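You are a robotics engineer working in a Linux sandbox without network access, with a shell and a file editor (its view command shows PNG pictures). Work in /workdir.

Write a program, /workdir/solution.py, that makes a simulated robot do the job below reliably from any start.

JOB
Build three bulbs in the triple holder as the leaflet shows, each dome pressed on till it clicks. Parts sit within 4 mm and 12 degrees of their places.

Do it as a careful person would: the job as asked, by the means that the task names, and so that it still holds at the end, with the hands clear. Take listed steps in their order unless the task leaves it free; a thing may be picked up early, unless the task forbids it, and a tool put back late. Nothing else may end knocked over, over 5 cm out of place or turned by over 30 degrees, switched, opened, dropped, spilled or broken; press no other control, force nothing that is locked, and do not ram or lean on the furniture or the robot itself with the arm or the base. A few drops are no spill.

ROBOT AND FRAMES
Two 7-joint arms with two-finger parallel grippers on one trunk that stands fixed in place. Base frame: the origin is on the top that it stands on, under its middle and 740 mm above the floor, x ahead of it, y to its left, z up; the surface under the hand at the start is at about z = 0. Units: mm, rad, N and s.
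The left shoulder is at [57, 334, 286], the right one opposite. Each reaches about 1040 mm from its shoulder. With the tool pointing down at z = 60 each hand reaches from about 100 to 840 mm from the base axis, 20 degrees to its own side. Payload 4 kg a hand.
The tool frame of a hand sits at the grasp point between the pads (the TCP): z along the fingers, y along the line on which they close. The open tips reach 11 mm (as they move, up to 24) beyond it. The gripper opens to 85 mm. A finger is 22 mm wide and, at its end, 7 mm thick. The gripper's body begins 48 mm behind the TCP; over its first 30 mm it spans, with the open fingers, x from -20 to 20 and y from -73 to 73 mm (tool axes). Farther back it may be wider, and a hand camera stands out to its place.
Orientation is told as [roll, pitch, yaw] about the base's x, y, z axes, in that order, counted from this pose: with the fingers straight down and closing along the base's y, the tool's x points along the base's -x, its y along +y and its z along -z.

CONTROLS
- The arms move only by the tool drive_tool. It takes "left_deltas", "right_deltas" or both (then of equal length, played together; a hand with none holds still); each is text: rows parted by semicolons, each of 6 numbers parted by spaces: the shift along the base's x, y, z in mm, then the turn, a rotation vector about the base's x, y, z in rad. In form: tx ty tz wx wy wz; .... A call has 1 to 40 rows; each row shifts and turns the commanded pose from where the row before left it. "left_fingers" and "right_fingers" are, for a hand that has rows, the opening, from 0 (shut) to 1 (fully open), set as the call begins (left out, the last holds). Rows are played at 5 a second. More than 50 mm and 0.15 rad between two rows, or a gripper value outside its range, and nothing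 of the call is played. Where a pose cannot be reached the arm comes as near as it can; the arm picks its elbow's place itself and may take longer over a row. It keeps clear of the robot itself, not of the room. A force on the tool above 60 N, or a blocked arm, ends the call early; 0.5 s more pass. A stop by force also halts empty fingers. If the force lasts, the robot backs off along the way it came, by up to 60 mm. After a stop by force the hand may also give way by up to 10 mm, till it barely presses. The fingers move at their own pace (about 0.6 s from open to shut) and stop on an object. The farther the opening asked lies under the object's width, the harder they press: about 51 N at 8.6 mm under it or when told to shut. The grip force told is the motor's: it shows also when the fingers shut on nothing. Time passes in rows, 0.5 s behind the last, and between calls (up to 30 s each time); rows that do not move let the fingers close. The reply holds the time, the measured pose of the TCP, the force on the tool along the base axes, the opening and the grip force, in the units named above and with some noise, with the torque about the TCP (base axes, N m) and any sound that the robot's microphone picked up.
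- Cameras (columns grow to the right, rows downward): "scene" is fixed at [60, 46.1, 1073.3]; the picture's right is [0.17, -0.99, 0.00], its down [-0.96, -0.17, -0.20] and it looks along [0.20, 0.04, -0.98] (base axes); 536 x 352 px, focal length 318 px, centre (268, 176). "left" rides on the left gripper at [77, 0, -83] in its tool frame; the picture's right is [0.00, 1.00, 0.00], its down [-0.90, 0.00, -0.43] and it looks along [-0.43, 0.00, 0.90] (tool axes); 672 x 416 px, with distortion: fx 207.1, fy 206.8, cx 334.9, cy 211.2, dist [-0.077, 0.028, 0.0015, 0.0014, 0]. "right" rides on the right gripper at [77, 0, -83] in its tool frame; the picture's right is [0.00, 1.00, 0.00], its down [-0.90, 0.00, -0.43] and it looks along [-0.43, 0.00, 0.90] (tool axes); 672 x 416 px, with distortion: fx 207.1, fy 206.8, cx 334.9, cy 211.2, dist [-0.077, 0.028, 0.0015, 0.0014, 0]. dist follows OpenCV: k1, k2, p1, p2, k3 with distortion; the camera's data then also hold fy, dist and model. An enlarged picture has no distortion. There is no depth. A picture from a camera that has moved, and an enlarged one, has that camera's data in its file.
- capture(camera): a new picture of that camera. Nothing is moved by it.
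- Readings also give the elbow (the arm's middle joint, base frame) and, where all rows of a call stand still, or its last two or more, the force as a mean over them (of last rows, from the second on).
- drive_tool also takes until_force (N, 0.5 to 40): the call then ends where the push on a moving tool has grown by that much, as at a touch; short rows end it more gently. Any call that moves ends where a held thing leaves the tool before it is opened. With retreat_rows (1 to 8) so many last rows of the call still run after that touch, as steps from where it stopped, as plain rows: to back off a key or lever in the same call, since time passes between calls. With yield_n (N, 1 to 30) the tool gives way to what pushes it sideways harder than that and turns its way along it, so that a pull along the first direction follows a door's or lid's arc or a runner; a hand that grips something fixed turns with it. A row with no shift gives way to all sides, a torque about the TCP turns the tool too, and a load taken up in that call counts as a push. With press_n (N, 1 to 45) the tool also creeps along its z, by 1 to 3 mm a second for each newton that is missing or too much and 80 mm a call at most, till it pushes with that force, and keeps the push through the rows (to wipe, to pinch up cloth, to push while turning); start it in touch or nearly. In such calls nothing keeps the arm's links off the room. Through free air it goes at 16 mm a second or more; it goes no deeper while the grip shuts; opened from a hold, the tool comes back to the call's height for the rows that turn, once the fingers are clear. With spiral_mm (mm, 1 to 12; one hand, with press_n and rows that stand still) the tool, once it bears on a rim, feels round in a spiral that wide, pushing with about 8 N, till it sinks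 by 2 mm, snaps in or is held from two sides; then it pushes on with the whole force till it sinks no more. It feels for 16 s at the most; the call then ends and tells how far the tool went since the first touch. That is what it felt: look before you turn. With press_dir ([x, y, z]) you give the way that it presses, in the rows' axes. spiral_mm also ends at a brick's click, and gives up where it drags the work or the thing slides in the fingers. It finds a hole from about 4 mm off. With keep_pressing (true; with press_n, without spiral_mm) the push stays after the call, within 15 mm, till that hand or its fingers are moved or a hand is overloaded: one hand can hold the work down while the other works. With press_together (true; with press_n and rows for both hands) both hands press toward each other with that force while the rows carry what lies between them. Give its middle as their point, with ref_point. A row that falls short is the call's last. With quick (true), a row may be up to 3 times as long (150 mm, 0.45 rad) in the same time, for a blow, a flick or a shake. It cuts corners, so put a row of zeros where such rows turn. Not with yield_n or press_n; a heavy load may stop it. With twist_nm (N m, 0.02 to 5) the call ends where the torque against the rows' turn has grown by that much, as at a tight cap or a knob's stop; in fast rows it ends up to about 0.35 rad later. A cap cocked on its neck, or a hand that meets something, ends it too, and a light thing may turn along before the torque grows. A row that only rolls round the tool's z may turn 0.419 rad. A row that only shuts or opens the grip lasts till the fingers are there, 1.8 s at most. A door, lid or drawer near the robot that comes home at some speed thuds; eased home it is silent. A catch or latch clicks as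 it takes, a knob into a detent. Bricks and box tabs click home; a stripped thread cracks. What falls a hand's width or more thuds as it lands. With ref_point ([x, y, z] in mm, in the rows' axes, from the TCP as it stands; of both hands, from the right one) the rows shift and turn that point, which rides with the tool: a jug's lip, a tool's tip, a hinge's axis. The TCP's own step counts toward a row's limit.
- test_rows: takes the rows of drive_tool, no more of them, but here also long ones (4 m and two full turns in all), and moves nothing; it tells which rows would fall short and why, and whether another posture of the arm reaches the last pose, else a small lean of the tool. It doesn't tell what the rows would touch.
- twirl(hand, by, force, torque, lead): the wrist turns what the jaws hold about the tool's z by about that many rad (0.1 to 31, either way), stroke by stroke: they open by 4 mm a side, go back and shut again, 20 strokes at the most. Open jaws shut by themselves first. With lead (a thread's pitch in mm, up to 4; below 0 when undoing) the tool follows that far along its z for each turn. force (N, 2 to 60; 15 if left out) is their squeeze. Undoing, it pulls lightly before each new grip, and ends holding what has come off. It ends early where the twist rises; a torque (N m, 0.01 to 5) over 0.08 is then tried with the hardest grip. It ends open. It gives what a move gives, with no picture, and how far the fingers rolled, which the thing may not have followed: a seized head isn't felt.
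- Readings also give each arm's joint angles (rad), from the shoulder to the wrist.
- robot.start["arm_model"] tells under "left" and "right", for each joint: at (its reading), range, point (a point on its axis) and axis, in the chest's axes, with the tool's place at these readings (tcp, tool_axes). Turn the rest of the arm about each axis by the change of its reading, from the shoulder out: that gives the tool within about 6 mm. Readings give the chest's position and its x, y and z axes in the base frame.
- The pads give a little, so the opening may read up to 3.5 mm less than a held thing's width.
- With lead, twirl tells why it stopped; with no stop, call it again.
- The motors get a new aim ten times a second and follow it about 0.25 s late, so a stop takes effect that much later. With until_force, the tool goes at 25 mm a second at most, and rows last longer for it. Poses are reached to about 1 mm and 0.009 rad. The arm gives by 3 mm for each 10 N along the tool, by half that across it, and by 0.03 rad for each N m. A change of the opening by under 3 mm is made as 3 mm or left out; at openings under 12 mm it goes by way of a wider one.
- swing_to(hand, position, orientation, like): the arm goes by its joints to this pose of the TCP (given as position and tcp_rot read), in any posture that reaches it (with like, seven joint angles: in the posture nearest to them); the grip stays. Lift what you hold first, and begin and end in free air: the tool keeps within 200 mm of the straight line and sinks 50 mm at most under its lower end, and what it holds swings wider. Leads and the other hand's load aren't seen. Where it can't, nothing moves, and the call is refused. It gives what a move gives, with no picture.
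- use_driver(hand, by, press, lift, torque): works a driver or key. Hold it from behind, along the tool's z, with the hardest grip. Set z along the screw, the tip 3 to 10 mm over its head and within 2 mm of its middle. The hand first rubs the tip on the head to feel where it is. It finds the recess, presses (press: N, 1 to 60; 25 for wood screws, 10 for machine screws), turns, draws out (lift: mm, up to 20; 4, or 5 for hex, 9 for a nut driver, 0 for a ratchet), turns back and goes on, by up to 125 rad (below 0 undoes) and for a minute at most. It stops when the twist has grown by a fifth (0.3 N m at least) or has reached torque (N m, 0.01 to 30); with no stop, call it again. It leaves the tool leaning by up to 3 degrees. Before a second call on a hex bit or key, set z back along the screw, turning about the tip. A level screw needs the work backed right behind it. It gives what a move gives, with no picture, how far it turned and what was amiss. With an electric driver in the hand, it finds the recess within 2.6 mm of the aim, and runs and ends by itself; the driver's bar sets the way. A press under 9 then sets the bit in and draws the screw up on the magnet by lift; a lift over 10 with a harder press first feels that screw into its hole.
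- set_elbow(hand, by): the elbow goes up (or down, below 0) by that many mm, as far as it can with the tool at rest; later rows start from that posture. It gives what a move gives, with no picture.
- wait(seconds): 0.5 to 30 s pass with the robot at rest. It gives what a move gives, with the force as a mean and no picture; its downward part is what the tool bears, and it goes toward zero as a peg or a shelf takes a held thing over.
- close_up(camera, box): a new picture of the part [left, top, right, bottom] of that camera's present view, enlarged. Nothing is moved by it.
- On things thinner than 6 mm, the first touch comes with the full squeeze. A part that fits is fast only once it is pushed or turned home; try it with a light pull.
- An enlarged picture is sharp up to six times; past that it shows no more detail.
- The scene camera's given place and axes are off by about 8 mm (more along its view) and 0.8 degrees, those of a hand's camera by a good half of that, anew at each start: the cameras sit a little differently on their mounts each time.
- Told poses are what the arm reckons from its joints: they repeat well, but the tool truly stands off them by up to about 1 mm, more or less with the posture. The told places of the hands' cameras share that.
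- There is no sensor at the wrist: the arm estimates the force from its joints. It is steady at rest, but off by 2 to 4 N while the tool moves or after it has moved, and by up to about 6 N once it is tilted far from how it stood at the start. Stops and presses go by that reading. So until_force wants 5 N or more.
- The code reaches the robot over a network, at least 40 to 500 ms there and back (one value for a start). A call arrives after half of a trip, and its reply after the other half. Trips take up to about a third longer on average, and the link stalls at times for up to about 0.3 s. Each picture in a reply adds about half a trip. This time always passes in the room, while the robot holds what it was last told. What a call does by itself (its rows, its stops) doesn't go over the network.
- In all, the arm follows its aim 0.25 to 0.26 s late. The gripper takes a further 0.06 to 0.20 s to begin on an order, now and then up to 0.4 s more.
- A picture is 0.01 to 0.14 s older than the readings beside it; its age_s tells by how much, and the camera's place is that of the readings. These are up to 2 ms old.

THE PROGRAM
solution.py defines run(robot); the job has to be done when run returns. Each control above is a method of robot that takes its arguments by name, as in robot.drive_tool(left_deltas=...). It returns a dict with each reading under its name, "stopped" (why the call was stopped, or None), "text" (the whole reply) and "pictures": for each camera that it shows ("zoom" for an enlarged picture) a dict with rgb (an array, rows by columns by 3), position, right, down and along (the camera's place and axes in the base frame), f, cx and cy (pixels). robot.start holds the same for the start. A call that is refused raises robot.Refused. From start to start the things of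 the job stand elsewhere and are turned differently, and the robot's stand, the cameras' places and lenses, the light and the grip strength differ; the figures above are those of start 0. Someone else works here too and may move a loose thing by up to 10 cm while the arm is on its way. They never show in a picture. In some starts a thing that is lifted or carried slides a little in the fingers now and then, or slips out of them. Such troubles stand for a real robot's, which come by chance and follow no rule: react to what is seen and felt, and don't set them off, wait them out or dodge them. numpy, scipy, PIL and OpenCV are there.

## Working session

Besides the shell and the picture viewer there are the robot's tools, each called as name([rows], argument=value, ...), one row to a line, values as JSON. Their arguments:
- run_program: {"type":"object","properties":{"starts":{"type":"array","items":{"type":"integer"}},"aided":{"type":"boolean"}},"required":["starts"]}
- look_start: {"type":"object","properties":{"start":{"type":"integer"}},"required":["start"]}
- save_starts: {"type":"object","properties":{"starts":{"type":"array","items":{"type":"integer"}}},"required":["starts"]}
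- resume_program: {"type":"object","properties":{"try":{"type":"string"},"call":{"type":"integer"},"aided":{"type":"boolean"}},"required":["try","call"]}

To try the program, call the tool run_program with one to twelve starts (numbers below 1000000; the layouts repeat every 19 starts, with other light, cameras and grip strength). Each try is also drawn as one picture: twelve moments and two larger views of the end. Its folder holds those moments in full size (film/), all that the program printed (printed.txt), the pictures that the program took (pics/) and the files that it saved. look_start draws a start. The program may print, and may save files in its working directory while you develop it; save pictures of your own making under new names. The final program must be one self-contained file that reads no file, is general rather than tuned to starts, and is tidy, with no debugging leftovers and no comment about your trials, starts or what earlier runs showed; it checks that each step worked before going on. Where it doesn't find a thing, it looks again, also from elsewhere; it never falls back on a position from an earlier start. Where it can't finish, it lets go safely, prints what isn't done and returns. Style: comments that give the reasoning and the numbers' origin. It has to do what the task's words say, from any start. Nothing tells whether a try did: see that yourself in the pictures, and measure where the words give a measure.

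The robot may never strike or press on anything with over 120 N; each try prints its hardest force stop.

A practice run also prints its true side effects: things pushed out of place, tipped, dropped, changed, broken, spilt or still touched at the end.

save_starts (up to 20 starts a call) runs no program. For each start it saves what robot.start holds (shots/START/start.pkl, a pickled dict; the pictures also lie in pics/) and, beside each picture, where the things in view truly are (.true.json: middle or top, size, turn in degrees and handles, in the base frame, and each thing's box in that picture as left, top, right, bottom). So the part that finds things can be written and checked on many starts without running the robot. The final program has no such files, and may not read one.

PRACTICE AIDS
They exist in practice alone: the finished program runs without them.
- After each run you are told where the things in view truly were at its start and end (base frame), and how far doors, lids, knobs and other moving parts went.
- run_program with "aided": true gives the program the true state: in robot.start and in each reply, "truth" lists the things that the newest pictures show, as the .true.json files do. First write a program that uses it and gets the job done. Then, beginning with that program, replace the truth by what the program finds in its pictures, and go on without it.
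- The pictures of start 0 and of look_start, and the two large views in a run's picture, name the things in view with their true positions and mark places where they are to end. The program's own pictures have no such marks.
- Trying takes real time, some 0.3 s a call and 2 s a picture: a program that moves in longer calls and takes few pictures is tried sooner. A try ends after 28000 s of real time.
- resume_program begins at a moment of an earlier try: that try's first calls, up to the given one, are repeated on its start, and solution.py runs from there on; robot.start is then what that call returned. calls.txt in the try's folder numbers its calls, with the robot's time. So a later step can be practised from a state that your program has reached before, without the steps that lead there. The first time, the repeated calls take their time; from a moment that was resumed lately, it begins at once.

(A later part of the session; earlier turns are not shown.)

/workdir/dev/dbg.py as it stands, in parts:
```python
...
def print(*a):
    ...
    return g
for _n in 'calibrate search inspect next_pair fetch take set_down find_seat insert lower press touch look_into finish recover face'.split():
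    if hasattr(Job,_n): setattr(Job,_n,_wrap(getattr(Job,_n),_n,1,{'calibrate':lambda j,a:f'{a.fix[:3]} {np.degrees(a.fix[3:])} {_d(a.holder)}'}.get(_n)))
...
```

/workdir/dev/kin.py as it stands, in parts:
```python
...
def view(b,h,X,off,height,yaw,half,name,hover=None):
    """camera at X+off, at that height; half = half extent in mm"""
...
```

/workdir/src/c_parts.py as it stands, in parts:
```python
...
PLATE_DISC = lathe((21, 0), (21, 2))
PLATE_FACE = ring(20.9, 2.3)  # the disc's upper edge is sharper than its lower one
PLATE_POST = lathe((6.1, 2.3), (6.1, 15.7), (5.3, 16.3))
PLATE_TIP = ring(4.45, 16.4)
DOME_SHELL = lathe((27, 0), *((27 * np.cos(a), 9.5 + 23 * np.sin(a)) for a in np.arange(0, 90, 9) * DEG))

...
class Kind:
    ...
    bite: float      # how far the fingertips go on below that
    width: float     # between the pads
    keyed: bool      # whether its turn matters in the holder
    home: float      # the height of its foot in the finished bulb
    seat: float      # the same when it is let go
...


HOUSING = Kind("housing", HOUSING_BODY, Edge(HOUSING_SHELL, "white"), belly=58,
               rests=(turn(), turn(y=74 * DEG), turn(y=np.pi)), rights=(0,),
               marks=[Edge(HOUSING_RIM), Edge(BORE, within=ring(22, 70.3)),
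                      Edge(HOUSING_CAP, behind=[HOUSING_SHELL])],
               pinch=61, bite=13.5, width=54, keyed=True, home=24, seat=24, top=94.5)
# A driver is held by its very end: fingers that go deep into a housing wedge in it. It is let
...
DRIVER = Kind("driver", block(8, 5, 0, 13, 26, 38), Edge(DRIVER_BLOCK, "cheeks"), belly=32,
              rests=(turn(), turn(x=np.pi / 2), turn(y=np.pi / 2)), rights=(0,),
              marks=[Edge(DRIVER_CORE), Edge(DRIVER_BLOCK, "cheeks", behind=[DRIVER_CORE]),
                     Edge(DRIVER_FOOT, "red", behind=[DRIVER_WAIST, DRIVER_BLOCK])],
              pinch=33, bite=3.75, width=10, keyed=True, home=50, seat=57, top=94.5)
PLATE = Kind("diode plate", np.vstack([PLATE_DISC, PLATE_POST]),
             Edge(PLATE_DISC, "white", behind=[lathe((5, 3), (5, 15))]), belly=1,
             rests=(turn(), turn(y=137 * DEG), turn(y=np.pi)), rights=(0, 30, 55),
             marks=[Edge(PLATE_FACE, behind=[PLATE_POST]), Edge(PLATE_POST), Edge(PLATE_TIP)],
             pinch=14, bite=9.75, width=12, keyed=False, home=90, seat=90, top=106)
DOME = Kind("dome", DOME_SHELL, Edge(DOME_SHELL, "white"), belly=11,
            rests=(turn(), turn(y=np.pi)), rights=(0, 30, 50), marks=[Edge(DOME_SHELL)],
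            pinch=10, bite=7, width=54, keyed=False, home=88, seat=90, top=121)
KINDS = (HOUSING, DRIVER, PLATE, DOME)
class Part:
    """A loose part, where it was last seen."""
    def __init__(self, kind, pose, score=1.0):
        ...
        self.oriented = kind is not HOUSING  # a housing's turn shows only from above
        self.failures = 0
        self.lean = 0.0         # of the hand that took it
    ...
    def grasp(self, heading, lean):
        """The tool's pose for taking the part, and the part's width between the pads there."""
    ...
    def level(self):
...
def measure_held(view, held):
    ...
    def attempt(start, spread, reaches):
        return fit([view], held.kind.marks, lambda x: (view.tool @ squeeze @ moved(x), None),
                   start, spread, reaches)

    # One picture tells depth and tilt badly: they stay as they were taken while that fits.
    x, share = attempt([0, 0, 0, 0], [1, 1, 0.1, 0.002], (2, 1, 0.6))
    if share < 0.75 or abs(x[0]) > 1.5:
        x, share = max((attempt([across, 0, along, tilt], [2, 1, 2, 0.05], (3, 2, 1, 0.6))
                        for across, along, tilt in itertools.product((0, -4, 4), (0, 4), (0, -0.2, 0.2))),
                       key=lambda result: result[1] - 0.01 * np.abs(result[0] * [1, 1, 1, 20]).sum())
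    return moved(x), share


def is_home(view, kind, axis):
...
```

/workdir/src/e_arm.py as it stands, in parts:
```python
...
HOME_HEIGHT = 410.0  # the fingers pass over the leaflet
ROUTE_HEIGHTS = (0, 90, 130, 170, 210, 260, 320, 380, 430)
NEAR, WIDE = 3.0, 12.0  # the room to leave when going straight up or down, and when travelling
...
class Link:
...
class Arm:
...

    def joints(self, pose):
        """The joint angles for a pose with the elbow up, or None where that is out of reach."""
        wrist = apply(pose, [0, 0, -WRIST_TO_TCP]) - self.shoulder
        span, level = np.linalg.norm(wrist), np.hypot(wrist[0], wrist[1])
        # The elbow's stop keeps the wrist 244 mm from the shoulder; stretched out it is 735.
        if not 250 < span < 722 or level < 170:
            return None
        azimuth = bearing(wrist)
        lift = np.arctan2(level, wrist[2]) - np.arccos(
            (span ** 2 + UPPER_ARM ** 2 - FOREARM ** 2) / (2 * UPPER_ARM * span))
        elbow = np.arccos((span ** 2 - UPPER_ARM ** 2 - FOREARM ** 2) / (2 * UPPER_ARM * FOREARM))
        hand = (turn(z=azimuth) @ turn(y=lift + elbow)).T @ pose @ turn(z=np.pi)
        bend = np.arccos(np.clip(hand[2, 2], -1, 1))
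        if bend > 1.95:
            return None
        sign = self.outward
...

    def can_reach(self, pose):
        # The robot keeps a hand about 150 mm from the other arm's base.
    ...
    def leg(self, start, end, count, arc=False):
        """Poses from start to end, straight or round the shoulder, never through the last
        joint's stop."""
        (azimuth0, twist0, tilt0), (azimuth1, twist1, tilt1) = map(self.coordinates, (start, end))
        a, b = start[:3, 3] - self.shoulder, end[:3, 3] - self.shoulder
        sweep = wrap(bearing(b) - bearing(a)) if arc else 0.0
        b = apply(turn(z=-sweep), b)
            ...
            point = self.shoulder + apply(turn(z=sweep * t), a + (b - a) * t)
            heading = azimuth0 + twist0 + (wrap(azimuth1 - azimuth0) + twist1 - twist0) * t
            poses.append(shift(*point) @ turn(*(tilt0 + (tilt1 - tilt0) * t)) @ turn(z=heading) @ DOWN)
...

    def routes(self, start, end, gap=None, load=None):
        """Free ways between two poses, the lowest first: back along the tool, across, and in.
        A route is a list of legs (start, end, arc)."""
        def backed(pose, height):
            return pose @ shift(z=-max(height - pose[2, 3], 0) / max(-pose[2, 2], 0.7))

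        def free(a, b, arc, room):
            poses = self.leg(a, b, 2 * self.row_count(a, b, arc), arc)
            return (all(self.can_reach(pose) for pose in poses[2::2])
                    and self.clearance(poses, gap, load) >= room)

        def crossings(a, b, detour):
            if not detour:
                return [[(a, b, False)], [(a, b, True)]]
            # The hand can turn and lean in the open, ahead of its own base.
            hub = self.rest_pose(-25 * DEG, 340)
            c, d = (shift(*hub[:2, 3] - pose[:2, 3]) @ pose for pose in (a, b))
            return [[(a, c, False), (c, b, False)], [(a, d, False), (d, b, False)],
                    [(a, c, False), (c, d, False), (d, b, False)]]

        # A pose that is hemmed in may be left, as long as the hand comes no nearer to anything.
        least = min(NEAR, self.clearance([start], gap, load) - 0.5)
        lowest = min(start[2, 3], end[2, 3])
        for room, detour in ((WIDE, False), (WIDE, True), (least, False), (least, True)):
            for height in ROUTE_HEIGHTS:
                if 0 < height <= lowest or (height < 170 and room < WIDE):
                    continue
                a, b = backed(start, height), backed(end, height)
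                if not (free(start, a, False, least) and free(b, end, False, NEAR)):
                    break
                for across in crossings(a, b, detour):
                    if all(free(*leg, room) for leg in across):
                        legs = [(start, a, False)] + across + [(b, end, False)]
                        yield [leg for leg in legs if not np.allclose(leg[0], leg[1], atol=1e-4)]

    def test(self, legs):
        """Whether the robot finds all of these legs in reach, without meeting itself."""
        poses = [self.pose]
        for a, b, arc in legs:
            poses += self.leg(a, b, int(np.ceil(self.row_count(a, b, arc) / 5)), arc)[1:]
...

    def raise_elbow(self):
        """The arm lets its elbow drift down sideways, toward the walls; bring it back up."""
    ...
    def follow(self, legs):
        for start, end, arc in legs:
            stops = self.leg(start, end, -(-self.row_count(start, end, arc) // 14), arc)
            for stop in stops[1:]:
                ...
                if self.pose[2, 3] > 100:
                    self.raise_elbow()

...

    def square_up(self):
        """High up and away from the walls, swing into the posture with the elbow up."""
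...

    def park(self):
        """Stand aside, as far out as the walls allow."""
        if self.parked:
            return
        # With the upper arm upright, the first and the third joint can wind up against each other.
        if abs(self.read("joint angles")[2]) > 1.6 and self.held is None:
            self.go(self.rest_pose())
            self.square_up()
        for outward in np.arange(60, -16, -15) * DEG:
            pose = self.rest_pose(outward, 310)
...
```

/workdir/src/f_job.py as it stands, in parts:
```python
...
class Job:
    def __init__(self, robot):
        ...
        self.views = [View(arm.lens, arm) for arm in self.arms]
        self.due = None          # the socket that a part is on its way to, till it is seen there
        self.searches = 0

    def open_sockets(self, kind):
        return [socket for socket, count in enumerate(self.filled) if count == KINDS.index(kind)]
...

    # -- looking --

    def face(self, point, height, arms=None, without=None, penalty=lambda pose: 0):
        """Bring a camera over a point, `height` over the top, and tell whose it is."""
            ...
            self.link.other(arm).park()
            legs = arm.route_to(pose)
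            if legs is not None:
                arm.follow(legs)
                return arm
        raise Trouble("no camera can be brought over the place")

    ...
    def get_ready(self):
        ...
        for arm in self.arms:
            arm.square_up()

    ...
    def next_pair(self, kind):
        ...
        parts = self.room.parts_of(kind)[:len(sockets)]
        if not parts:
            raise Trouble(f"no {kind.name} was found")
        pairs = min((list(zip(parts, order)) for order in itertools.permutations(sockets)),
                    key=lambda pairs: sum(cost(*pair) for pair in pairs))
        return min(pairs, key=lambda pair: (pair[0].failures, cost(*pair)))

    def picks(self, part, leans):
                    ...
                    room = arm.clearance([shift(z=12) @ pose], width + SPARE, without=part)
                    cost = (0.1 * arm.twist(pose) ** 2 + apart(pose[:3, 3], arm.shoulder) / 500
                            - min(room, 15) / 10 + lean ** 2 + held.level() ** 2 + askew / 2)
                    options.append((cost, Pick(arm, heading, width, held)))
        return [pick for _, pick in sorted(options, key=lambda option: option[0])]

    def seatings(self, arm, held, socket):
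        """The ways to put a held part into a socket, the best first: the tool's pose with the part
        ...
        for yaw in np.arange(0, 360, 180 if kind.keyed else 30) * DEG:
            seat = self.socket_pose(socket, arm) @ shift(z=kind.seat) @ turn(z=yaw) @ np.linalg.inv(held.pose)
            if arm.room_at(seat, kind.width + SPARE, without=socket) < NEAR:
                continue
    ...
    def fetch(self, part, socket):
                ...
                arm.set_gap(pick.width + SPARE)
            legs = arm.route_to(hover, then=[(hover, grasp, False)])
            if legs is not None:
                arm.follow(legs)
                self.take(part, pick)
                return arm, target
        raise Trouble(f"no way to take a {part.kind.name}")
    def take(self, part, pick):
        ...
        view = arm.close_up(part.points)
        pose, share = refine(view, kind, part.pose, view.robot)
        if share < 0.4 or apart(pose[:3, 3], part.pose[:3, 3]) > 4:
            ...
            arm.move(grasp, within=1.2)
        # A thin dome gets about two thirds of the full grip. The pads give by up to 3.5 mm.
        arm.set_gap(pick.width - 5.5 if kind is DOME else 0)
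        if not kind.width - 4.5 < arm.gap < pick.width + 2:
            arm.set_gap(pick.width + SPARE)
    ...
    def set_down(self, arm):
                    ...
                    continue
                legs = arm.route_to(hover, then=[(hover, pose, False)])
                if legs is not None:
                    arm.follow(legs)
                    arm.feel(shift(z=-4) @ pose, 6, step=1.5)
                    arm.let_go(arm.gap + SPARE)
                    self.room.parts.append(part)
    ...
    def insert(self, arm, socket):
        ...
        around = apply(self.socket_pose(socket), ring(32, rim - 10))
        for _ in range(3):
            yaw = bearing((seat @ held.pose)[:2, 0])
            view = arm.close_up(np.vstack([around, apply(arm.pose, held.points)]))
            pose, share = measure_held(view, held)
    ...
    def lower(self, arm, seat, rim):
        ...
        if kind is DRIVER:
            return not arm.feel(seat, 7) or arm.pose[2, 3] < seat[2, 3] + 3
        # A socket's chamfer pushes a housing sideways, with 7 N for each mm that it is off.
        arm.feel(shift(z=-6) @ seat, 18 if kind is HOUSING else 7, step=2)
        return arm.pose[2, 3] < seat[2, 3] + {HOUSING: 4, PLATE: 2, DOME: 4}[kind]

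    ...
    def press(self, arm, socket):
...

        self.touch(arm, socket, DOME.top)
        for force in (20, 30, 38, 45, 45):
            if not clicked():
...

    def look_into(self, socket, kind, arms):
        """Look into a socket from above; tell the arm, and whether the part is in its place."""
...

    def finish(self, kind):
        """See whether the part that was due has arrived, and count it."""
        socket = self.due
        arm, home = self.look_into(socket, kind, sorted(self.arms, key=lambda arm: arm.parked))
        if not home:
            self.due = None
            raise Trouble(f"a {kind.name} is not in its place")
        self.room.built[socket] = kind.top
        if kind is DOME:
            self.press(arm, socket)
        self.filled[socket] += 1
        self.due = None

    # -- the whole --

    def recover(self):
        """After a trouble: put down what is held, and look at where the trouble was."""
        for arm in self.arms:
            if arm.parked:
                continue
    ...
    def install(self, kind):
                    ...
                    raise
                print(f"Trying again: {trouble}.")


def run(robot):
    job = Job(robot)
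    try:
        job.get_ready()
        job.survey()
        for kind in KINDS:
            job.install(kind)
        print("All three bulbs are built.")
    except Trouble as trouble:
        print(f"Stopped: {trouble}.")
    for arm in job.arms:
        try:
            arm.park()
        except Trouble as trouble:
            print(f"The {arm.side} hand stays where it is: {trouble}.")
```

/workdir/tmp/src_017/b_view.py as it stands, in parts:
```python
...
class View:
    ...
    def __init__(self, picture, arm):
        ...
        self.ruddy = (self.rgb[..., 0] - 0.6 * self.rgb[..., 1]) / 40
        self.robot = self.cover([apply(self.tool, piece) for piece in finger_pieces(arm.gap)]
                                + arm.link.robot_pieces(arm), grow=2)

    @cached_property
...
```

```bash
cd /workdir && cp -r src tmp/src_018 && python - <<'E'
exec(open('/workdir/tmp/ed.py').read())
edit('c_parts.py',
"""PLATE_FACE = ring(20.9, 2.3)  # the disc's upper edge is sharper than its lower one
PLATE_POST = lathe((6.1, 2.3), (6.1, 15.7), (5.3, 16.3))
PLATE_TIP = ring(4.45, 16.4)
""","""PLATE_FACE = ring(20.9, 2.6)  # the disc's upper edge is sharper than its lower one
PLATE_POST = lathe((6.1, 2.6), (6.1, 16), (5.3, 16.6))
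PLATE_TIP = ring(4.45, 16.7)
""",
"""        return fit([view], held.kind.marks, lambda x: (view.tool @ squeeze @ moved(x), None),
                   start, spread, reaches)

    # One picture tells depth and tilt badly: they stay as they were taken while that fits.
    x, share = attempt([0, 0, 0, 0], [1, 1, 0.1, 0.002], (2, 1, 0.6))
    if share < 0.75 or abs(x[0]) > 1.5:
        x, share = max((attempt([across, 0, along, tilt], [2, 1, 2, 0.05], (3, 2, 1, 0.6))
                        for across, along, tilt in itertools.product((0, -4, 4), (0, 4), (0, -0.2, 0.2))),
                       key=lambda result: result[1] - 0.01 * np.abs(result[0] * [1, 1, 1, 20]).sum())
    return moved(x), share
""","""        return fit([view], held.kind.marks, lambda x: (view.tool @ squeeze @ moved(x), None),
                   start, spread, reaches, lambda _: view.fingers)

    x, share = max((attempt([across, 0, 0, tilt], [3, 1, 3, 0.03], (3, 2, 1, 0.6))
                    for across, tilt in itertools.product((0, -4, 4, -8, 8), (0, -0.2, 0.2))),
                   key=lambda result: result[1] - 0.015 * np.abs(result[0] * [1, 1, 1, 30]).sum())
    # One picture tells depth to about 0.5 mm and tilt to 0.015 rad. Unless they have clearly
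    # changed, they are better known from when the part was taken.
    if abs(x[2]) < 1.5 and abs(x[3]) < 0.04:
        x, share = attempt([x[0], x[1], 0, 0], [1, 1, 0.1, 0.002], (2, 1, 0.6))
    return moved(x), share
""")
edit('b_view.py',
"""        self.robot = self.cover([apply(self.tool, piece) for piece in finger_pieces(arm.gap)]
                                + arm.link.robot_pieces(arm), grow=2)
""","""        self.fingers = self.cover([apply(self.tool, piece) for piece in finger_pieces(arm.gap)], grow=2)
        self.robot = self.fingers | self.cover(arm.link.robot_pieces(arm), grow=2)
""")
E
cat > tmp/t12.py <<'E'
__name__='x'
exec(open('/workdir/tmp/t9.py').read())
for kind in ('diode','driver','housing','dome'):
    for run,n in held_views(kind):
        if len(sys.argv)>1 and run<sys.argv[1]: continue
        v=V(run,n); h=v.arm.held; t=time.time(); p,s=measure_held(v,h); d=p[:3,3]-h.pose[:3,3]
        print(kind,run,n,d,'tilt',turn_between(h.pose,p)[1].round(3),round(s,2),round(time.time()-t,1))
E
python tmp/t12.py
```

```text
diode 017_start0 43 [ 0.9  -0.52 -0.02] tilt -0.0 0.86 0.4
diode 017_start0 47 [ 0.41 -1.07 -0.04] tilt -0.0 0.87 0.4
diode 017_start0 51 [ 0.36 -0.47 -0.05] tilt -0.0 0.87 0.4
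diode 017_start3 51 [ 1.25 -0.66 -0.06] tilt 0.0 1.0 0.4
diode 017_start3 55 [ 1.01 -0.29  0.02] tilt 0.0 0.99 0.4
diode 017_start3 61 [ 0.42  0.46 -0.02] tilt 0.0 0.97 0.4
diode 017_start6 43 [ 0.89 -1.49 -0.02] tilt 0.0 0.98 0.4
diode 017_start6 47 [ 1.23 -0.13  0.14] tilt 0.046 0.91 0.4
diode 017_start6 51 [ 0.74 -1.02 -0.04] tilt 0.0 0.97 0.4
diode 018_start27 56 [ 0.61  0.18 -0.05] tilt 0.0 0.89 0.4
diode 018_start27 61 [1.01 0.09 0.  ] tilt 0.0 0.88 0.4
diode 018_start36 58 [-0.85  1.34 -0.07] tilt 0.0 0.97 0.4
driver 017_start0 31 [-0.48  0.82 -0.  ] tilt 0.0 0.63 0.4
driver 017_start0 35 [ 0.1  -1.01 -0.  ] tilt -0.0 0.8 0.4
driver 017_start0 39 [ 0.24 -0.87  0.  ] tilt -0.0 0.8 0.4
driver 017_start3 36 [-0.16  0.25 -0.  ] tilt 0.0 0.88 0.4
driver 017_start3 43 [-0.55  0.81 -0.01] tilt 0.0 0.77 0.4
driver 017_start3 47 [ 0.73 -0.48  0.01] tilt 0.0 0.94 0.4
driver 017_start6 31 [ 0.22 -1.42 -0.01] tilt 0.0 0.96 0.4
driver 017_start6 35 [ 0.36 -1.51 -0.  ] tilt 0.0 0.95 0.5
driver 017_start6 39 [ 0.48 -1.35 -0.01] tilt 0.001 0.86 0.4
driver 018_start27 38 [-1.38  0.5   0.01] tilt 0.0 0.82 0.4
driver 018_start27 46 [-0.43 -0.28 -2.47] tilt -0.026 0.7 0.4
driver 018_start27 51 [-2.71 -0.2   2.96] tilt 0.005 0.84 0.4
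driver 018_start34 42 [-0.2   0.18 -0.  ] tilt 0.0 0.8 0.4
driver 018_start34 47 [-1.08  0.29 -0.01] tilt -0.0 0.87 0.4
driver 018_start36 43 [-0.71 -0.83 -0.02] tilt 0.0 0.77 0.5
driver 018_start36 48 [-2.93  1.23 -0.  ] tilt 0.0 0.88 0.4
driver 018_start36 53 [-0.6  -0.25 -0.  ] tilt 0.0 0.77 0.4
housing 017_start0 19 [-0.04  0.96 -0.01] tilt -0.001 0.96 0.4
housing 017_start0 23 [-0.5   0.93 -0.04] tilt -0.001 0.97 0.4
housing 017_start0 27 [-0.51  0.4  -0.03] tilt -0.001 0.98 0.4
housing 017_start3 19 [-0.46  0.59 -0.01] tilt -0.002 0.95 0.4
housing 017_start3 23 [ 0.03  0.81 -0.04] tilt -0.002 0.92 0.4
housing 017_start3 32 [-0.65 -0.79  0.04] tilt -0.002 0.86 0.4
housing 017_start6 19 [ 0.73 -0.2  -0.05] tilt -0.002 0.98 0.4
housing 017_start6 23 [-1.11  0.47 -0.01] tilt -0.0 0.78 0.4
housing 017_start6 27 [ 0.39 -0.46 -0.06] tilt -0.002 0.93 0.4
housing 018_start27 20 [ 0.6  -0.2  -0.03] tilt -0.002 0.91 0.5
housing 018_start27 25 [ 0.24 -0.35 -0.02] tilt -0.002 0.92 0.4
housing 018_start27 30 [-1.48 -0.1  -0.03] tilt -0.003 0.87 0.4
housing 018_start34 20 [-0.62  0.25 -0.04] tilt -0.001 0.98 0.4
housing 018_start34 25 [0.04 0.6  0.03] tilt -0.001 0.94 0.4
housing 018_start34 30 [-1.56  0.7  -0.08] tilt -0.002 0.95 0.4
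housing 018_start36 20 [-0.86 -0.25 -0.07] tilt -0.002 0.99 0.4
housing 018_start36 25 [-0.48  0.32 -2.24] tilt -0.012 0.93 0.4
housing 018_start36 26 [-0.69 -0.69 -0.13] tilt -0.0 0.93 0.4
housing 018_start36 27 [ 0.21 -0.37 -0.08] tilt -0.001 0.95 0.4
housing 018_start36 35 [ 0.27 -0.99 -0.07] tilt -0.001 0.9 0.4
dome 017_start0 55 [-0.33 -0.33 -0.08] tilt -0.0 1.0 0.1
dome 017_start0 59 [-0.34  1.01 -0.06] tilt -0.0 1.0 0.1
dome 017_start0 105 [ 1.27  1.22 -0.02] tilt 0.0 1.0 0.1
dome 017_start3 68 [ 0.31 -0.44 -0.04] tilt -0.0 1.0 0.1
dome 017_start3 72 [ 0.87  0.1  -0.03] tilt -0.0 1.0 0.1
dome 017_start3 88 [-0.67 -0.43  0.03] tilt 0.0 0.98 0.1
dome 017_start6 55 [ 0.14 -0.24 -0.08] tilt -0.0 0.98 0.1
dome 017_start6 59 [ 1.4  -0.28 -0.08] tilt -0.0 1.0 0.1
dome 017_start6 63 [ 0.08 -0.21  0.05] tilt 0.0 0.96 0.1
```

```bash
cd /workdir && python - <<'E'
exec(open('/workdir/tmp/ed.py').read())
edit('c_parts.py',
"""    # One picture tells depth to about 0.5 mm and tilt to 0.015 rad. Unless they have clearly
    # changed, they are better known from when the part was taken.
    if abs(x[2]) < 1.5 and abs(x[3]) < 0.04:
""","""    # One picture tells depth to about 0.5 mm (of the narrow driver to 1.2) and tilt to 0.02 rad.
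    # Unless they have clearly changed, they are better known from when the part was taken.
    if abs(x[2]) < (3.5 if held.kind is DRIVER else 1.5) and abs(x[3]) < 0.06:
""",
"""             Edge(PLATE_DISC, "white", behind=[lathe((5, 3), (5, 15))]), belly=1,""",
"""             Edge(PLATE_FACE, "white", behind=[lathe((5, 3), (5, 15))]), belly=2,""")

replace_def('e_arm.py','joints','''
    def joints(self, pose):
        """The joint angles for a pose with the elbow up, or None where the arm is too short."""
        wrist = apply(pose, [0, 0, -WRIST_TO_TCP]) - self.shoulder
        span, azimuth = np.linalg.norm(wrist), bearing(wrist)
        if not UPPER_ARM - FOREARM < span < UPPER_ARM + FOREARM:
            return None
        lift = np.arccos(wrist[2] / span) - np.arccos(
            (span ** 2 + UPPER_ARM ** 2 - FOREARM ** 2) / (2 * UPPER_ARM * span))
        elbow = np.arccos((span ** 2 - UPPER_ARM ** 2 - FOREARM ** 2) / (2 * UPPER_ARM * FOREARM))
        hand = (turn(z=azimuth) @ turn(y=lift + elbow)).T @ pose @ turn(z=np.pi)
        sign = self.outward
        return np.array([-sign * azimuth, lift, 0, elbow, sign * bearing(hand[:2, 2]),
                         np.arccos(np.clip(hand[2, 2], -1, 1)), sign * np.arctan2(hand[2, 1], -hand[2, 0])])
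''')
replace_def('e_arm.py','can_reach','''
    def can_reach(self, pose, margin=1.0):
        """Whether a pose is inside the arm's limits. A goal keeps the whole margin, so that the
        ways to and from it, which keep none, don't hang on a hair."""
        joints = self.joints(pose)
        if joints is None:
            return False
        # The joints' stops are at 3.05, the elbow's at 0.03 and 2.53, and the wrist's at 2.04.
        # The robot keeps a hand about 150 mm from the other arm's base.
        limits = ((2.7 - abs(joints[0])) / 0.25, (joints[3] - 0.2) / 0.18, (2.525 - joints[3]) / 0.02,
                  (2.03 - joints[5]) / 0.08, (2.9 - self.twist(pose)) / 0.25,
                  (apart(apply(pose, [0, 0, -WRIST_TO_TCP]), self.shoulder) - 150) / 20,
                  (apart(pose[:3, 3], self.link.other(self).shoulder) - 142) / 8)
        return min(limits) > margin
''')
edit('e_arm.py',
'''        """Poses from start to end, straight or round the shoulder, never through the last
        joint's stop."""''',
'''        """Poses from start to end, straight or round the shoulder, never through the stop of
        the first or the last joint."""''',
"sweep = wrap(bearing(b) - bearing(a)) if arc else 0.0","sweep = bearing(b) - bearing(a) if arc else 0.0",
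"(wrap(azimuth1 - azimuth0) + twist1 - twist0) * t","(azimuth1 - azimuth0 + twist1 - twist0) * t")
replace_def('e_arm.py','routes','''
    def routes(self, start, end, gap=None, load=None):
        """Free ways between two poses, the lowest first: back along the tool, across, and in.
        A route is a list of legs (start, end, arc)."""
        def free(a, b, arc, room):
            poses = self.leg(a, b, 2 * self.row_count(a, b, arc), arc)
            return (all(self.can_reach(pose, 0) for pose in poses[2::2])
                    and self.clearance(poses, gap, load) >= room)

        def ladder(pose, room):
            """For each height, the nearest to it that the hand gets by backing out of a pose."""
            rungs = [pose]
            for height in heights:
                rise = max(height - pose[2, 3], 0)
                ways = (pose @ shift(z=-rise / max(-pose[2, 2], 0.7)), shift(z=rise) @ pose)
                rungs.append(next((way for way in ways if rise and free(pose, way, False, room)), rungs[-1]))
                yield rungs[-1]

        def crossings(a, b, detour):
            if not detour:
                return [[(a, b, False)], [(a, b, True)]]
            # The hand can turn and lean in the open, ahead of its own base.
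            hub = self.rest_pose(-25 * DEG, 340)
            c, d = (shift(*hub[:2, 3] - pose[:2, 3]) @ pose for pose in (a, b))
            return [legs for arc in (False, True) for legs in (
                [(a, c, arc), (c, b, arc)], [(a, d, arc), (d, b, arc)], [(a, c, arc), (c, d, False), (d, b, arc)])]

        # A pose that is hemmed in may be left, as long as the hand comes no nearer to anything.
        least = min(NEAR, self.clearance([start], gap, load) - 0.5)
        heights = [0] + [height for height in ROUTE_HEIGHTS if height > min(start[2, 3], end[2, 3])]
        for room, detour in ((WIDE, False), (WIDE, True), (least, False), (least, True)):
            for height, a, b in zip(heights, ladder(start, least), ladder(end, NEAR)):
                if room < WIDE and max(height, min(start[2, 3], end[2, 3])) < 170:
                    continue
                for across in crossings(a, b, detour):
                    if all(free(*leg, room) for leg in across):
                        legs = [(start, a, False)] + across + [(b, end, False)]
                        yield [leg for leg in legs if not np.allclose(leg[0], leg[1], atol=1e-4)]
''')
edit('e_arm.py',"ROUTE_HEIGHTS = (0, 90,","ROUTE_HEIGHTS = (90,")
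replace_def('e_arm.py','raise_elbow','''
    def swing(self, pose):
        """Go to a pose by the joints, into the posture with the elbow up."""
        angles = Rotation.from_matrix(pose[:3, :3] @ np.diag([-1, 1, -1])).as_euler("xyz")
        self.link.call("swing_to", hand=self.side, position=pose[:3, 3].tolist(),
                       orientation=angles.tolist(), like=self.joints(pose).tolist())

    def straighten(self):
        """Rows let the elbow drift down sideways, toward the walls, and with the upper arm
        upright they wind the first and the third joint up against each other. Undo that."""
        if not self.can_reach(self.pose, 0):
            return
        wound = abs(self.read("joint angles")[2])
        sag = self.shoulder[2] + UPPER_ARM * np.cos(self.joints(self.pose)[1]) - self.read("elbow")[2]
        # Swung on the spot, the hand strays by up to 40 mm times the square of that angle.
        if wound > 0.8 and self.clearance([self.pose], load=self.load) > min(WIDE + 40 * wound ** 2, 100):
            self.swing(self.pose)
        elif sag > 18 and wound < 1.4:
            self.link.call("set_elbow", hand=self.side, by=float(sag))
''')
edit('e_arm.py',"-(-self.row_count(start, end, arc) // 14)","-(-self.row_count(start, end, arc) // 12)","self.raise_elbow()","self.straighten()")
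replace_def('e_arm.py','square_up','')
replace_def('e_arm.py','go','''
    def go(self, end, then=()):
        """Go to a pose if there is a free route to it and on from it; tell whether there was."""
        legs = self.route_to(end, then)
        if legs is not None:
            self.follow(legs)
        return legs is not None
''')
replace_def('e_arm.py','park','''
    def park(self):
        """Stand aside, as far out as the walls allow."""
        poses = (self.rest_pose(outward, 310) for outward in np.arange(60, -16, -15) * DEG)
        self.parked = self.parked or any(self.go(pose) for pose in poses
                                         if self.clearance([pose], load=self.load) > 25)
        if not self.parked:
            raise Trouble(f"no free way for the {self.side} arm")
''')
E
sed -n '/def rest_pose/,/def park/p' src/e_arm.py; python - <<'E'
import numpy as np
for s in (245,250,722,730,732): print(s,np.arccos((s*s-420.8**2-314.4**2)/(2*420.8*314.4)))
E
```

```text
    def rest_pose(self, outward=-10 * DEG, radius=400.0):
        """A pose high over the bench, turned to the arm's own side by `outward`."""
        azimuth = self.outward * outward
        x, y, _ = self.shoulder + apply(turn(z=azimuth), [radius, 0, 0])
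        return tool_pose([x, y, HOME_HEIGHT], azimuth)


    def park(self):
245 2.525136888270092
250 2.5091379338980273
722 0.38364904125682636
730 0.24055736144152037
732 0.18866215436867084
```

```bash
cd /workdir && python - <<'E'
exec(open('/workdir/tmp/ed.py').read())
edit('e_arm.py',"azimuth)\n\n\n    def park","azimuth)\n\n    def park")
edit('f_job.py',
"""        self.searches = 0
""","""        self.searches = 0
        self.chance = np.random.default_rng(0)
""",
"""            legs = arm.route_to(pose)
            if legs is not None:
                arm.follow(legs)
                return arm
""","""            if arm.go(pose):
                return arm
""",
"arm.square_up()","arm.swing(arm.rest_pose())",
"""        if not parts:
            raise Trouble(f"no {kind.name} was found")
""","""        if not parts:
            # It may have fallen into a bulb.
            self.due = self.chance.choice(sockets)
            raise Trouble(f"no {kind.name} was found")
""",
"(pair[0].failures, cost(*pair))","(pair[0].tries // 2, cost(*pair))",
"""                    cost = (0.1 * arm.twist(pose) ** 2 + apart(pose[:3, 3], arm.shoulder) / 500
                            - min(room, 15) / 10 + lean ** 2 + held.level() ** 2 + askew / 2)
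""","""                    cost = (0.1 * arm.twist(pose) ** 2 + apart(pose[:3, 3], arm.shoulder) / 500
                            + max(abs(arm.joints(pose)[0]) - 1.6, 0)
                            - min(room, 15) / 10 + lean ** 2 + held.level() ** 2 + askew / 2)
                    # What went wrong twice is not tried in just the same way again.
                    cost += 0.4 * max(part.tries - 2, 0) * self.chance.random()
""",
"""            legs = arm.route_to(hover, then=[(hover, grasp, False)])
            if legs is not None:
                arm.follow(legs)
                self.take(part, pick)
""","""            if arm.go(hover, then=[(hover, grasp, False)]):
                self.take(part, pick)
""",
"refine(view, kind, part.pose, view.robot)","refine(view, kind, part.pose, view.fingers)",
"""        # A thin dome gets about two thirds of the full grip. The pads give by up to 3.5 mm.
        arm.set_gap(pick.width - 5.5 if kind is DOME else 0)
        if not""","""        arm.set_gap(kind.grip)
        # The pads give by up to 3.5 mm.
        if not""",
"""                legs = arm.route_to(hover, then=[(hover, pose, False)])
                if legs is not None:
                    arm.follow(legs)
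                    arm.feel(shift(z=-4) @ pose, 6, step=1.5)
""","""                if arm.go(hover, then=[(hover, pose, False)]):
                    arm.feel(shift(z=-4) @ pose, 6, step=1.5)
""",
"""        for _ in range(3):
            yaw = bearing((seat @ held.pose)[:2, 0])
""","""        # What the picture leaves least sure is how far along the tool's x the part sits.
        for dither in (0, 0, 1.2, -1.2, 0):
            yaw = bearing((seat @ held.pose)[:2, 0])
""",
"@ turn(z=yaw) @ np.linalg.inv(held.pose)\n            above =","@ turn(z=yaw) @ np.linalg.inv(held.pose) @ shift(x=dither)\n            above =",
"not arm.feel(seat, 7) or","not arm.feel(seat, 10) or",
"{HOUSING: 4, PLATE: 2, DOME: 4}","{HOUSING: 4, PLATE: 1.7, DOME: 4}")
replace_def('f_job.py','touch','''
    def come_down(self, arm, socket, poses, gap):
        """Bring the empty hand gently down over a socket, toward the handiest of these poses."""
        arm.set_gap(gap)
        for pose in sorted(poses, key=lambda pose: abs(arm.coordinates(pose)[1] - arm.coordinates(arm.pose)[1])):
            hover = shift(z=HOVER) @ pose
            if arm.room_at(pose, gap, without=socket) > NEAR and arm.go(hover, then=[(hover, pose, False)]):
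                arm.sink(shift(z=20) @ pose)
                arm.feel(pose, 7, step=2.5)
                return
        raise Trouble("no way to the socket")

    def touch(self, arm, socket, height, short=0.0):
        """Set the shut fingers lightly on what stands in a socket, about this high and `short` of
        its middle as seen from the arm's base; tell how high it is."""
        top = apply(self.socket_pose(socket, arm), [0, 0, height + tip_reach(0) - 4.5])
        top -= apply(turn(z=bearing(top - arm.shoulder)), [short, 0, 0])
        self.come_down(arm, socket, [tool_pose(top, heading_of(arm.pose) + step)
                                     for step in np.arange(12) * 30 * DEG], 0)
        return arm.pose[2, 3] - tip_reach(0)

    def settle(self, arm, socket, kind):
        """Help a part that may sit askew into its place; tell whether it then feels as high as it
        should. Pinched from two sides in turn, a plate or a dome comes to the bulb's axis."""
        part = Part(kind, self.socket_pose(socket, arm) @ shift(z=kind.home + 3))
        for steps in () if kind is DRIVER else (np.arange(0, 360, 30), np.array([90, -90])):
            self.come_down(arm, socket, [part.grasp(heading_of(arm.pose) + step, 0)[0] for step in steps * DEG],
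                           kind.width + SPARE)
            arm.set_gap(kind.grip)
            arm.set_gap(kind.width + SPARE)
            arm.back_off(HOVER)
        height = kind.home + kind.body[:, 2].max()
        felt = self.touch(arm, socket, height)
        arm.back_off(HOVER)
        # With one edge on the housing's lip, a part stands at least 2 mm too high.
        return abs(felt - height) < 1.4
''')
edit('f_job.py',
"        self.touch(arm, socket, DOME.top)\n",
"        # Under load the arm gives away from its base, by up to 5 mm, so it starts a little short.\n        self.touch(arm, socket, DOME.top, short=1.5)\n")
replace_def('f_job.py','look_into','')
replace_def('f_job.py','finish','''
    def finish(self, kind):
        """See whether the part that was due has arrived, and count it."""
        socket, before = self.due, KINDS[KINDS.index(kind) - 1]
        top = apply(self.socket_pose(socket), [0, 0, HOUSING.top])
        arm = self.face(top, 255, self.ready_arms(), socket)
        view, axis = arm.close_up(top + ring(36, 0)), self.socket_pose(socket, arm)
        self.room.built[socket] = kind.top
        if not is_home(view, kind, axis):
            # A plate or a dome that is there at all hides the part before it.
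            absent = kind is HOUSING or (kind is not DRIVER and is_home(view, before, axis))
            if absent or not self.settle(arm, socket, kind):
                self.due = None
                raise Trouble(f"a {kind.name} is not in its place")
        if kind is DOME:
            self.press(arm, socket)
        self.filled[socket] += 1
        self.due = None
''')
replace_def('f_job.py','recover','''
    def free_hand(self, arm):
        """Lift a hand clear of whatever it was doing, and put down what it holds."""
        if arm.pose[2, 3] < 150:
            arm.back_off(HOVER)
        arm.straighten()
        if arm.held:
            self.set_down(arm)

    def recover(self):
        """After a trouble: free the hands, and look at where the trouble was."""
        place = np.r_[self.ready_arms()[0].pose[:2, 3], 0]
        for arm in self.arms:
            self.free_hand(arm)
        self.room.note_parts([self.face(place, 300, self.ready_arms()).capture()])
''')
edit('f_job.py',
"""    # -- looking --

    def face""","""    def ready_arms(self):
        return sorted(self.arms, key=lambda arm: arm.parked)

    # -- looking --

    def face""",
"""        self.due = None

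    # -- the whole --""","""        self.due = None

    # -- the whole --""",
"""                print(f"Trying again: {trouble}.")

""","""                print(f"Trying again: {trouble}.")

    def clear_away(self):
        \"\"\"Leave the hands empty, high up and off to the sides.\"\"\"
        for arm in self.ready_arms():
            try:
                self.free_hand(arm)
                arm.park()
            except Trouble as trouble:
                print(f"The {arm.side} hand could not be cleared away: {trouble}.")
            if arm.held:
                # With no free spot to be had, the part is set on whatever lies under it.
                arm.feel(shift(z=-apply(arm.pose, arm.load)[:, 2].min() - 4) @ arm.pose, 6)
                arm.let_go(arm.gap + SPARE)
                arm.back_off(HOVER)

    def remainder(self):
        return ", ".join(f"{self.wanted(kind)} of the {kind.name}s" for kind in KINDS if self.wanted(kind))

""",
"""        print(f"Stopped: {trouble}.")
    for arm in job.arms:
        try:
            arm.park()
        except Trouble as trouble:
            print(f"The {arm.side} hand stays where it is: {trouble}.")
""","""        print(f"Stopped: {trouble}. Not fitted: {job.remainder()}.")
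    try:
        job.clear_away()
    except Trouble as trouble:
        print(f"The hands are not clear: {trouble}.")
""")
edit('c_parts.py',
"    width: float     # between the pads\n","    width: float     # between the pads\n    grip: float      # the opening to ask for\n",
"width=54, keyed=True","width=54, grip=0, keyed=True",
"width=10, keyed","width=10, grip=0, keyed",
"width=12, keyed","width=12, grip=0, keyed",
"width=54, keyed=False","width=54, grip=48.5, keyed=False",
"DOME = Kind(","# A dome is thin: it gets about two thirds of the full grip.\nDOME = Kind(")
E
sed -i 's/failures/tries/g' src/*.py tmp/dry.py; perl -0pi -e 's/\n\n\n    def /\n\n    def /g' src/e_arm.py src/f_job.py; sed -i 's/self.tries = 0$/self.tries = 0          # how often the hand has set out for it/' src/c_parts.py
sed -i "s/press touch look_into finish/press touch settle finish/" dev/dbg.py
grep -n "built" src/*.py; ./build.sh; cat tmp/dry.py; python tmp/dry.py 15 17 8 5
```

```text
src/d_room.py:71:        self.built = [0.0] * 3   # the height of what stands in each socket
src/d_room.py:172:                for (x, y, _), top in zip(places, self.built)]
src/f_job.py:395:        self.room.built[socket] = kind.top
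src/f_job.py:465:        self.room.built[socket] = kind.top
src/f_job.py:549:        print("All three bulbs are built.")
exec(open('/workdir/tmp/off.py').read())
def world(s):
    room,Vs=survey(s); room.find_leaflet(); room.find_boards(Vs)
    job=Job.__new__(Job); job.room=room; job.link=Vs[-1].arm.link; job.arms=job.link.arms; job.filled=[0,0,0]; job.searches=0
    for a in job.arms: a.room=room; a.holder=room.holder; a.parked=False
    for name,x,y,yaw in truth(s):
        for k,n in NAME.items():
            if n==name: p=Part(KN[k],shift(x,y)@turn(z=yaw*DEG)); p.oriented=True; room.parts.append(p)
    return job
if __name__=='__main__':
  for s in map(int,sys.argv[1:]):
    job=world(s); room=job.room; out=[]; t=time.time()
    for kind in KINDS:
        while job.open_sockets(kind):
            job.search=lambda *k:None
            try: part,socket=job.next_pair(kind)
            except Trouble: out.append('MISSING'); job.filled=[KINDS.index(kind)+1]*3; break
            pl=next(job.plans(part,socket),None); tag=f'{kind.name[:2]}'
            if pl is None: out.append(f'{tag}{part.middle[:2].round()}NONE')
            else:
                (arm,h,w,hh),tg=pl; lean=hh.lean
                out.append(f'{tag}:{arm.side[0]}'+('' if tg is not None else f'>stage{part.middle[:2].round()}l{lean/DEG:.0f}w{w:.0f}'))
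                if tg is not None: socket=tg
            room.parts.remove(part); job.filled[socket]+=1; room.built[socket]=kind.top
    print(s,room.holder[:2,3].round(),round(bearing(room.holder[:2,0])/DEG),' '.join(out),round(time.time()-t),flush=True)bash: perl: command not found
Traceback (most recent call last):
  File "/workdir/tmp/dry.py", line 18, in <module>
    pl=next(job.plans(part,socket),None); tag=f'{kind.name[:2]}'
  File "/workdir/tmp/all.py", line 1592, in plans
    yield from itertools.islice(self.deliveries(part, sockets), 12)
  File "/workdir/tmp/all.py", line 1575, in deliveries
    picks = [pick for pick in self.picks(part, [0.0]) if pick.width < part.kind.width + 1]
                              ~~~~~~~~~~^^^^^^^^^^^^^
  File "/workdir/tmp/all.py", line 1511, in picks
    cost += 0.4 * max(part.tries - 2, 0) * self.chance.random()
                                           ^^^^^^^^^^^
AttributeError: 'Job' object has no attribute 'chance'
```

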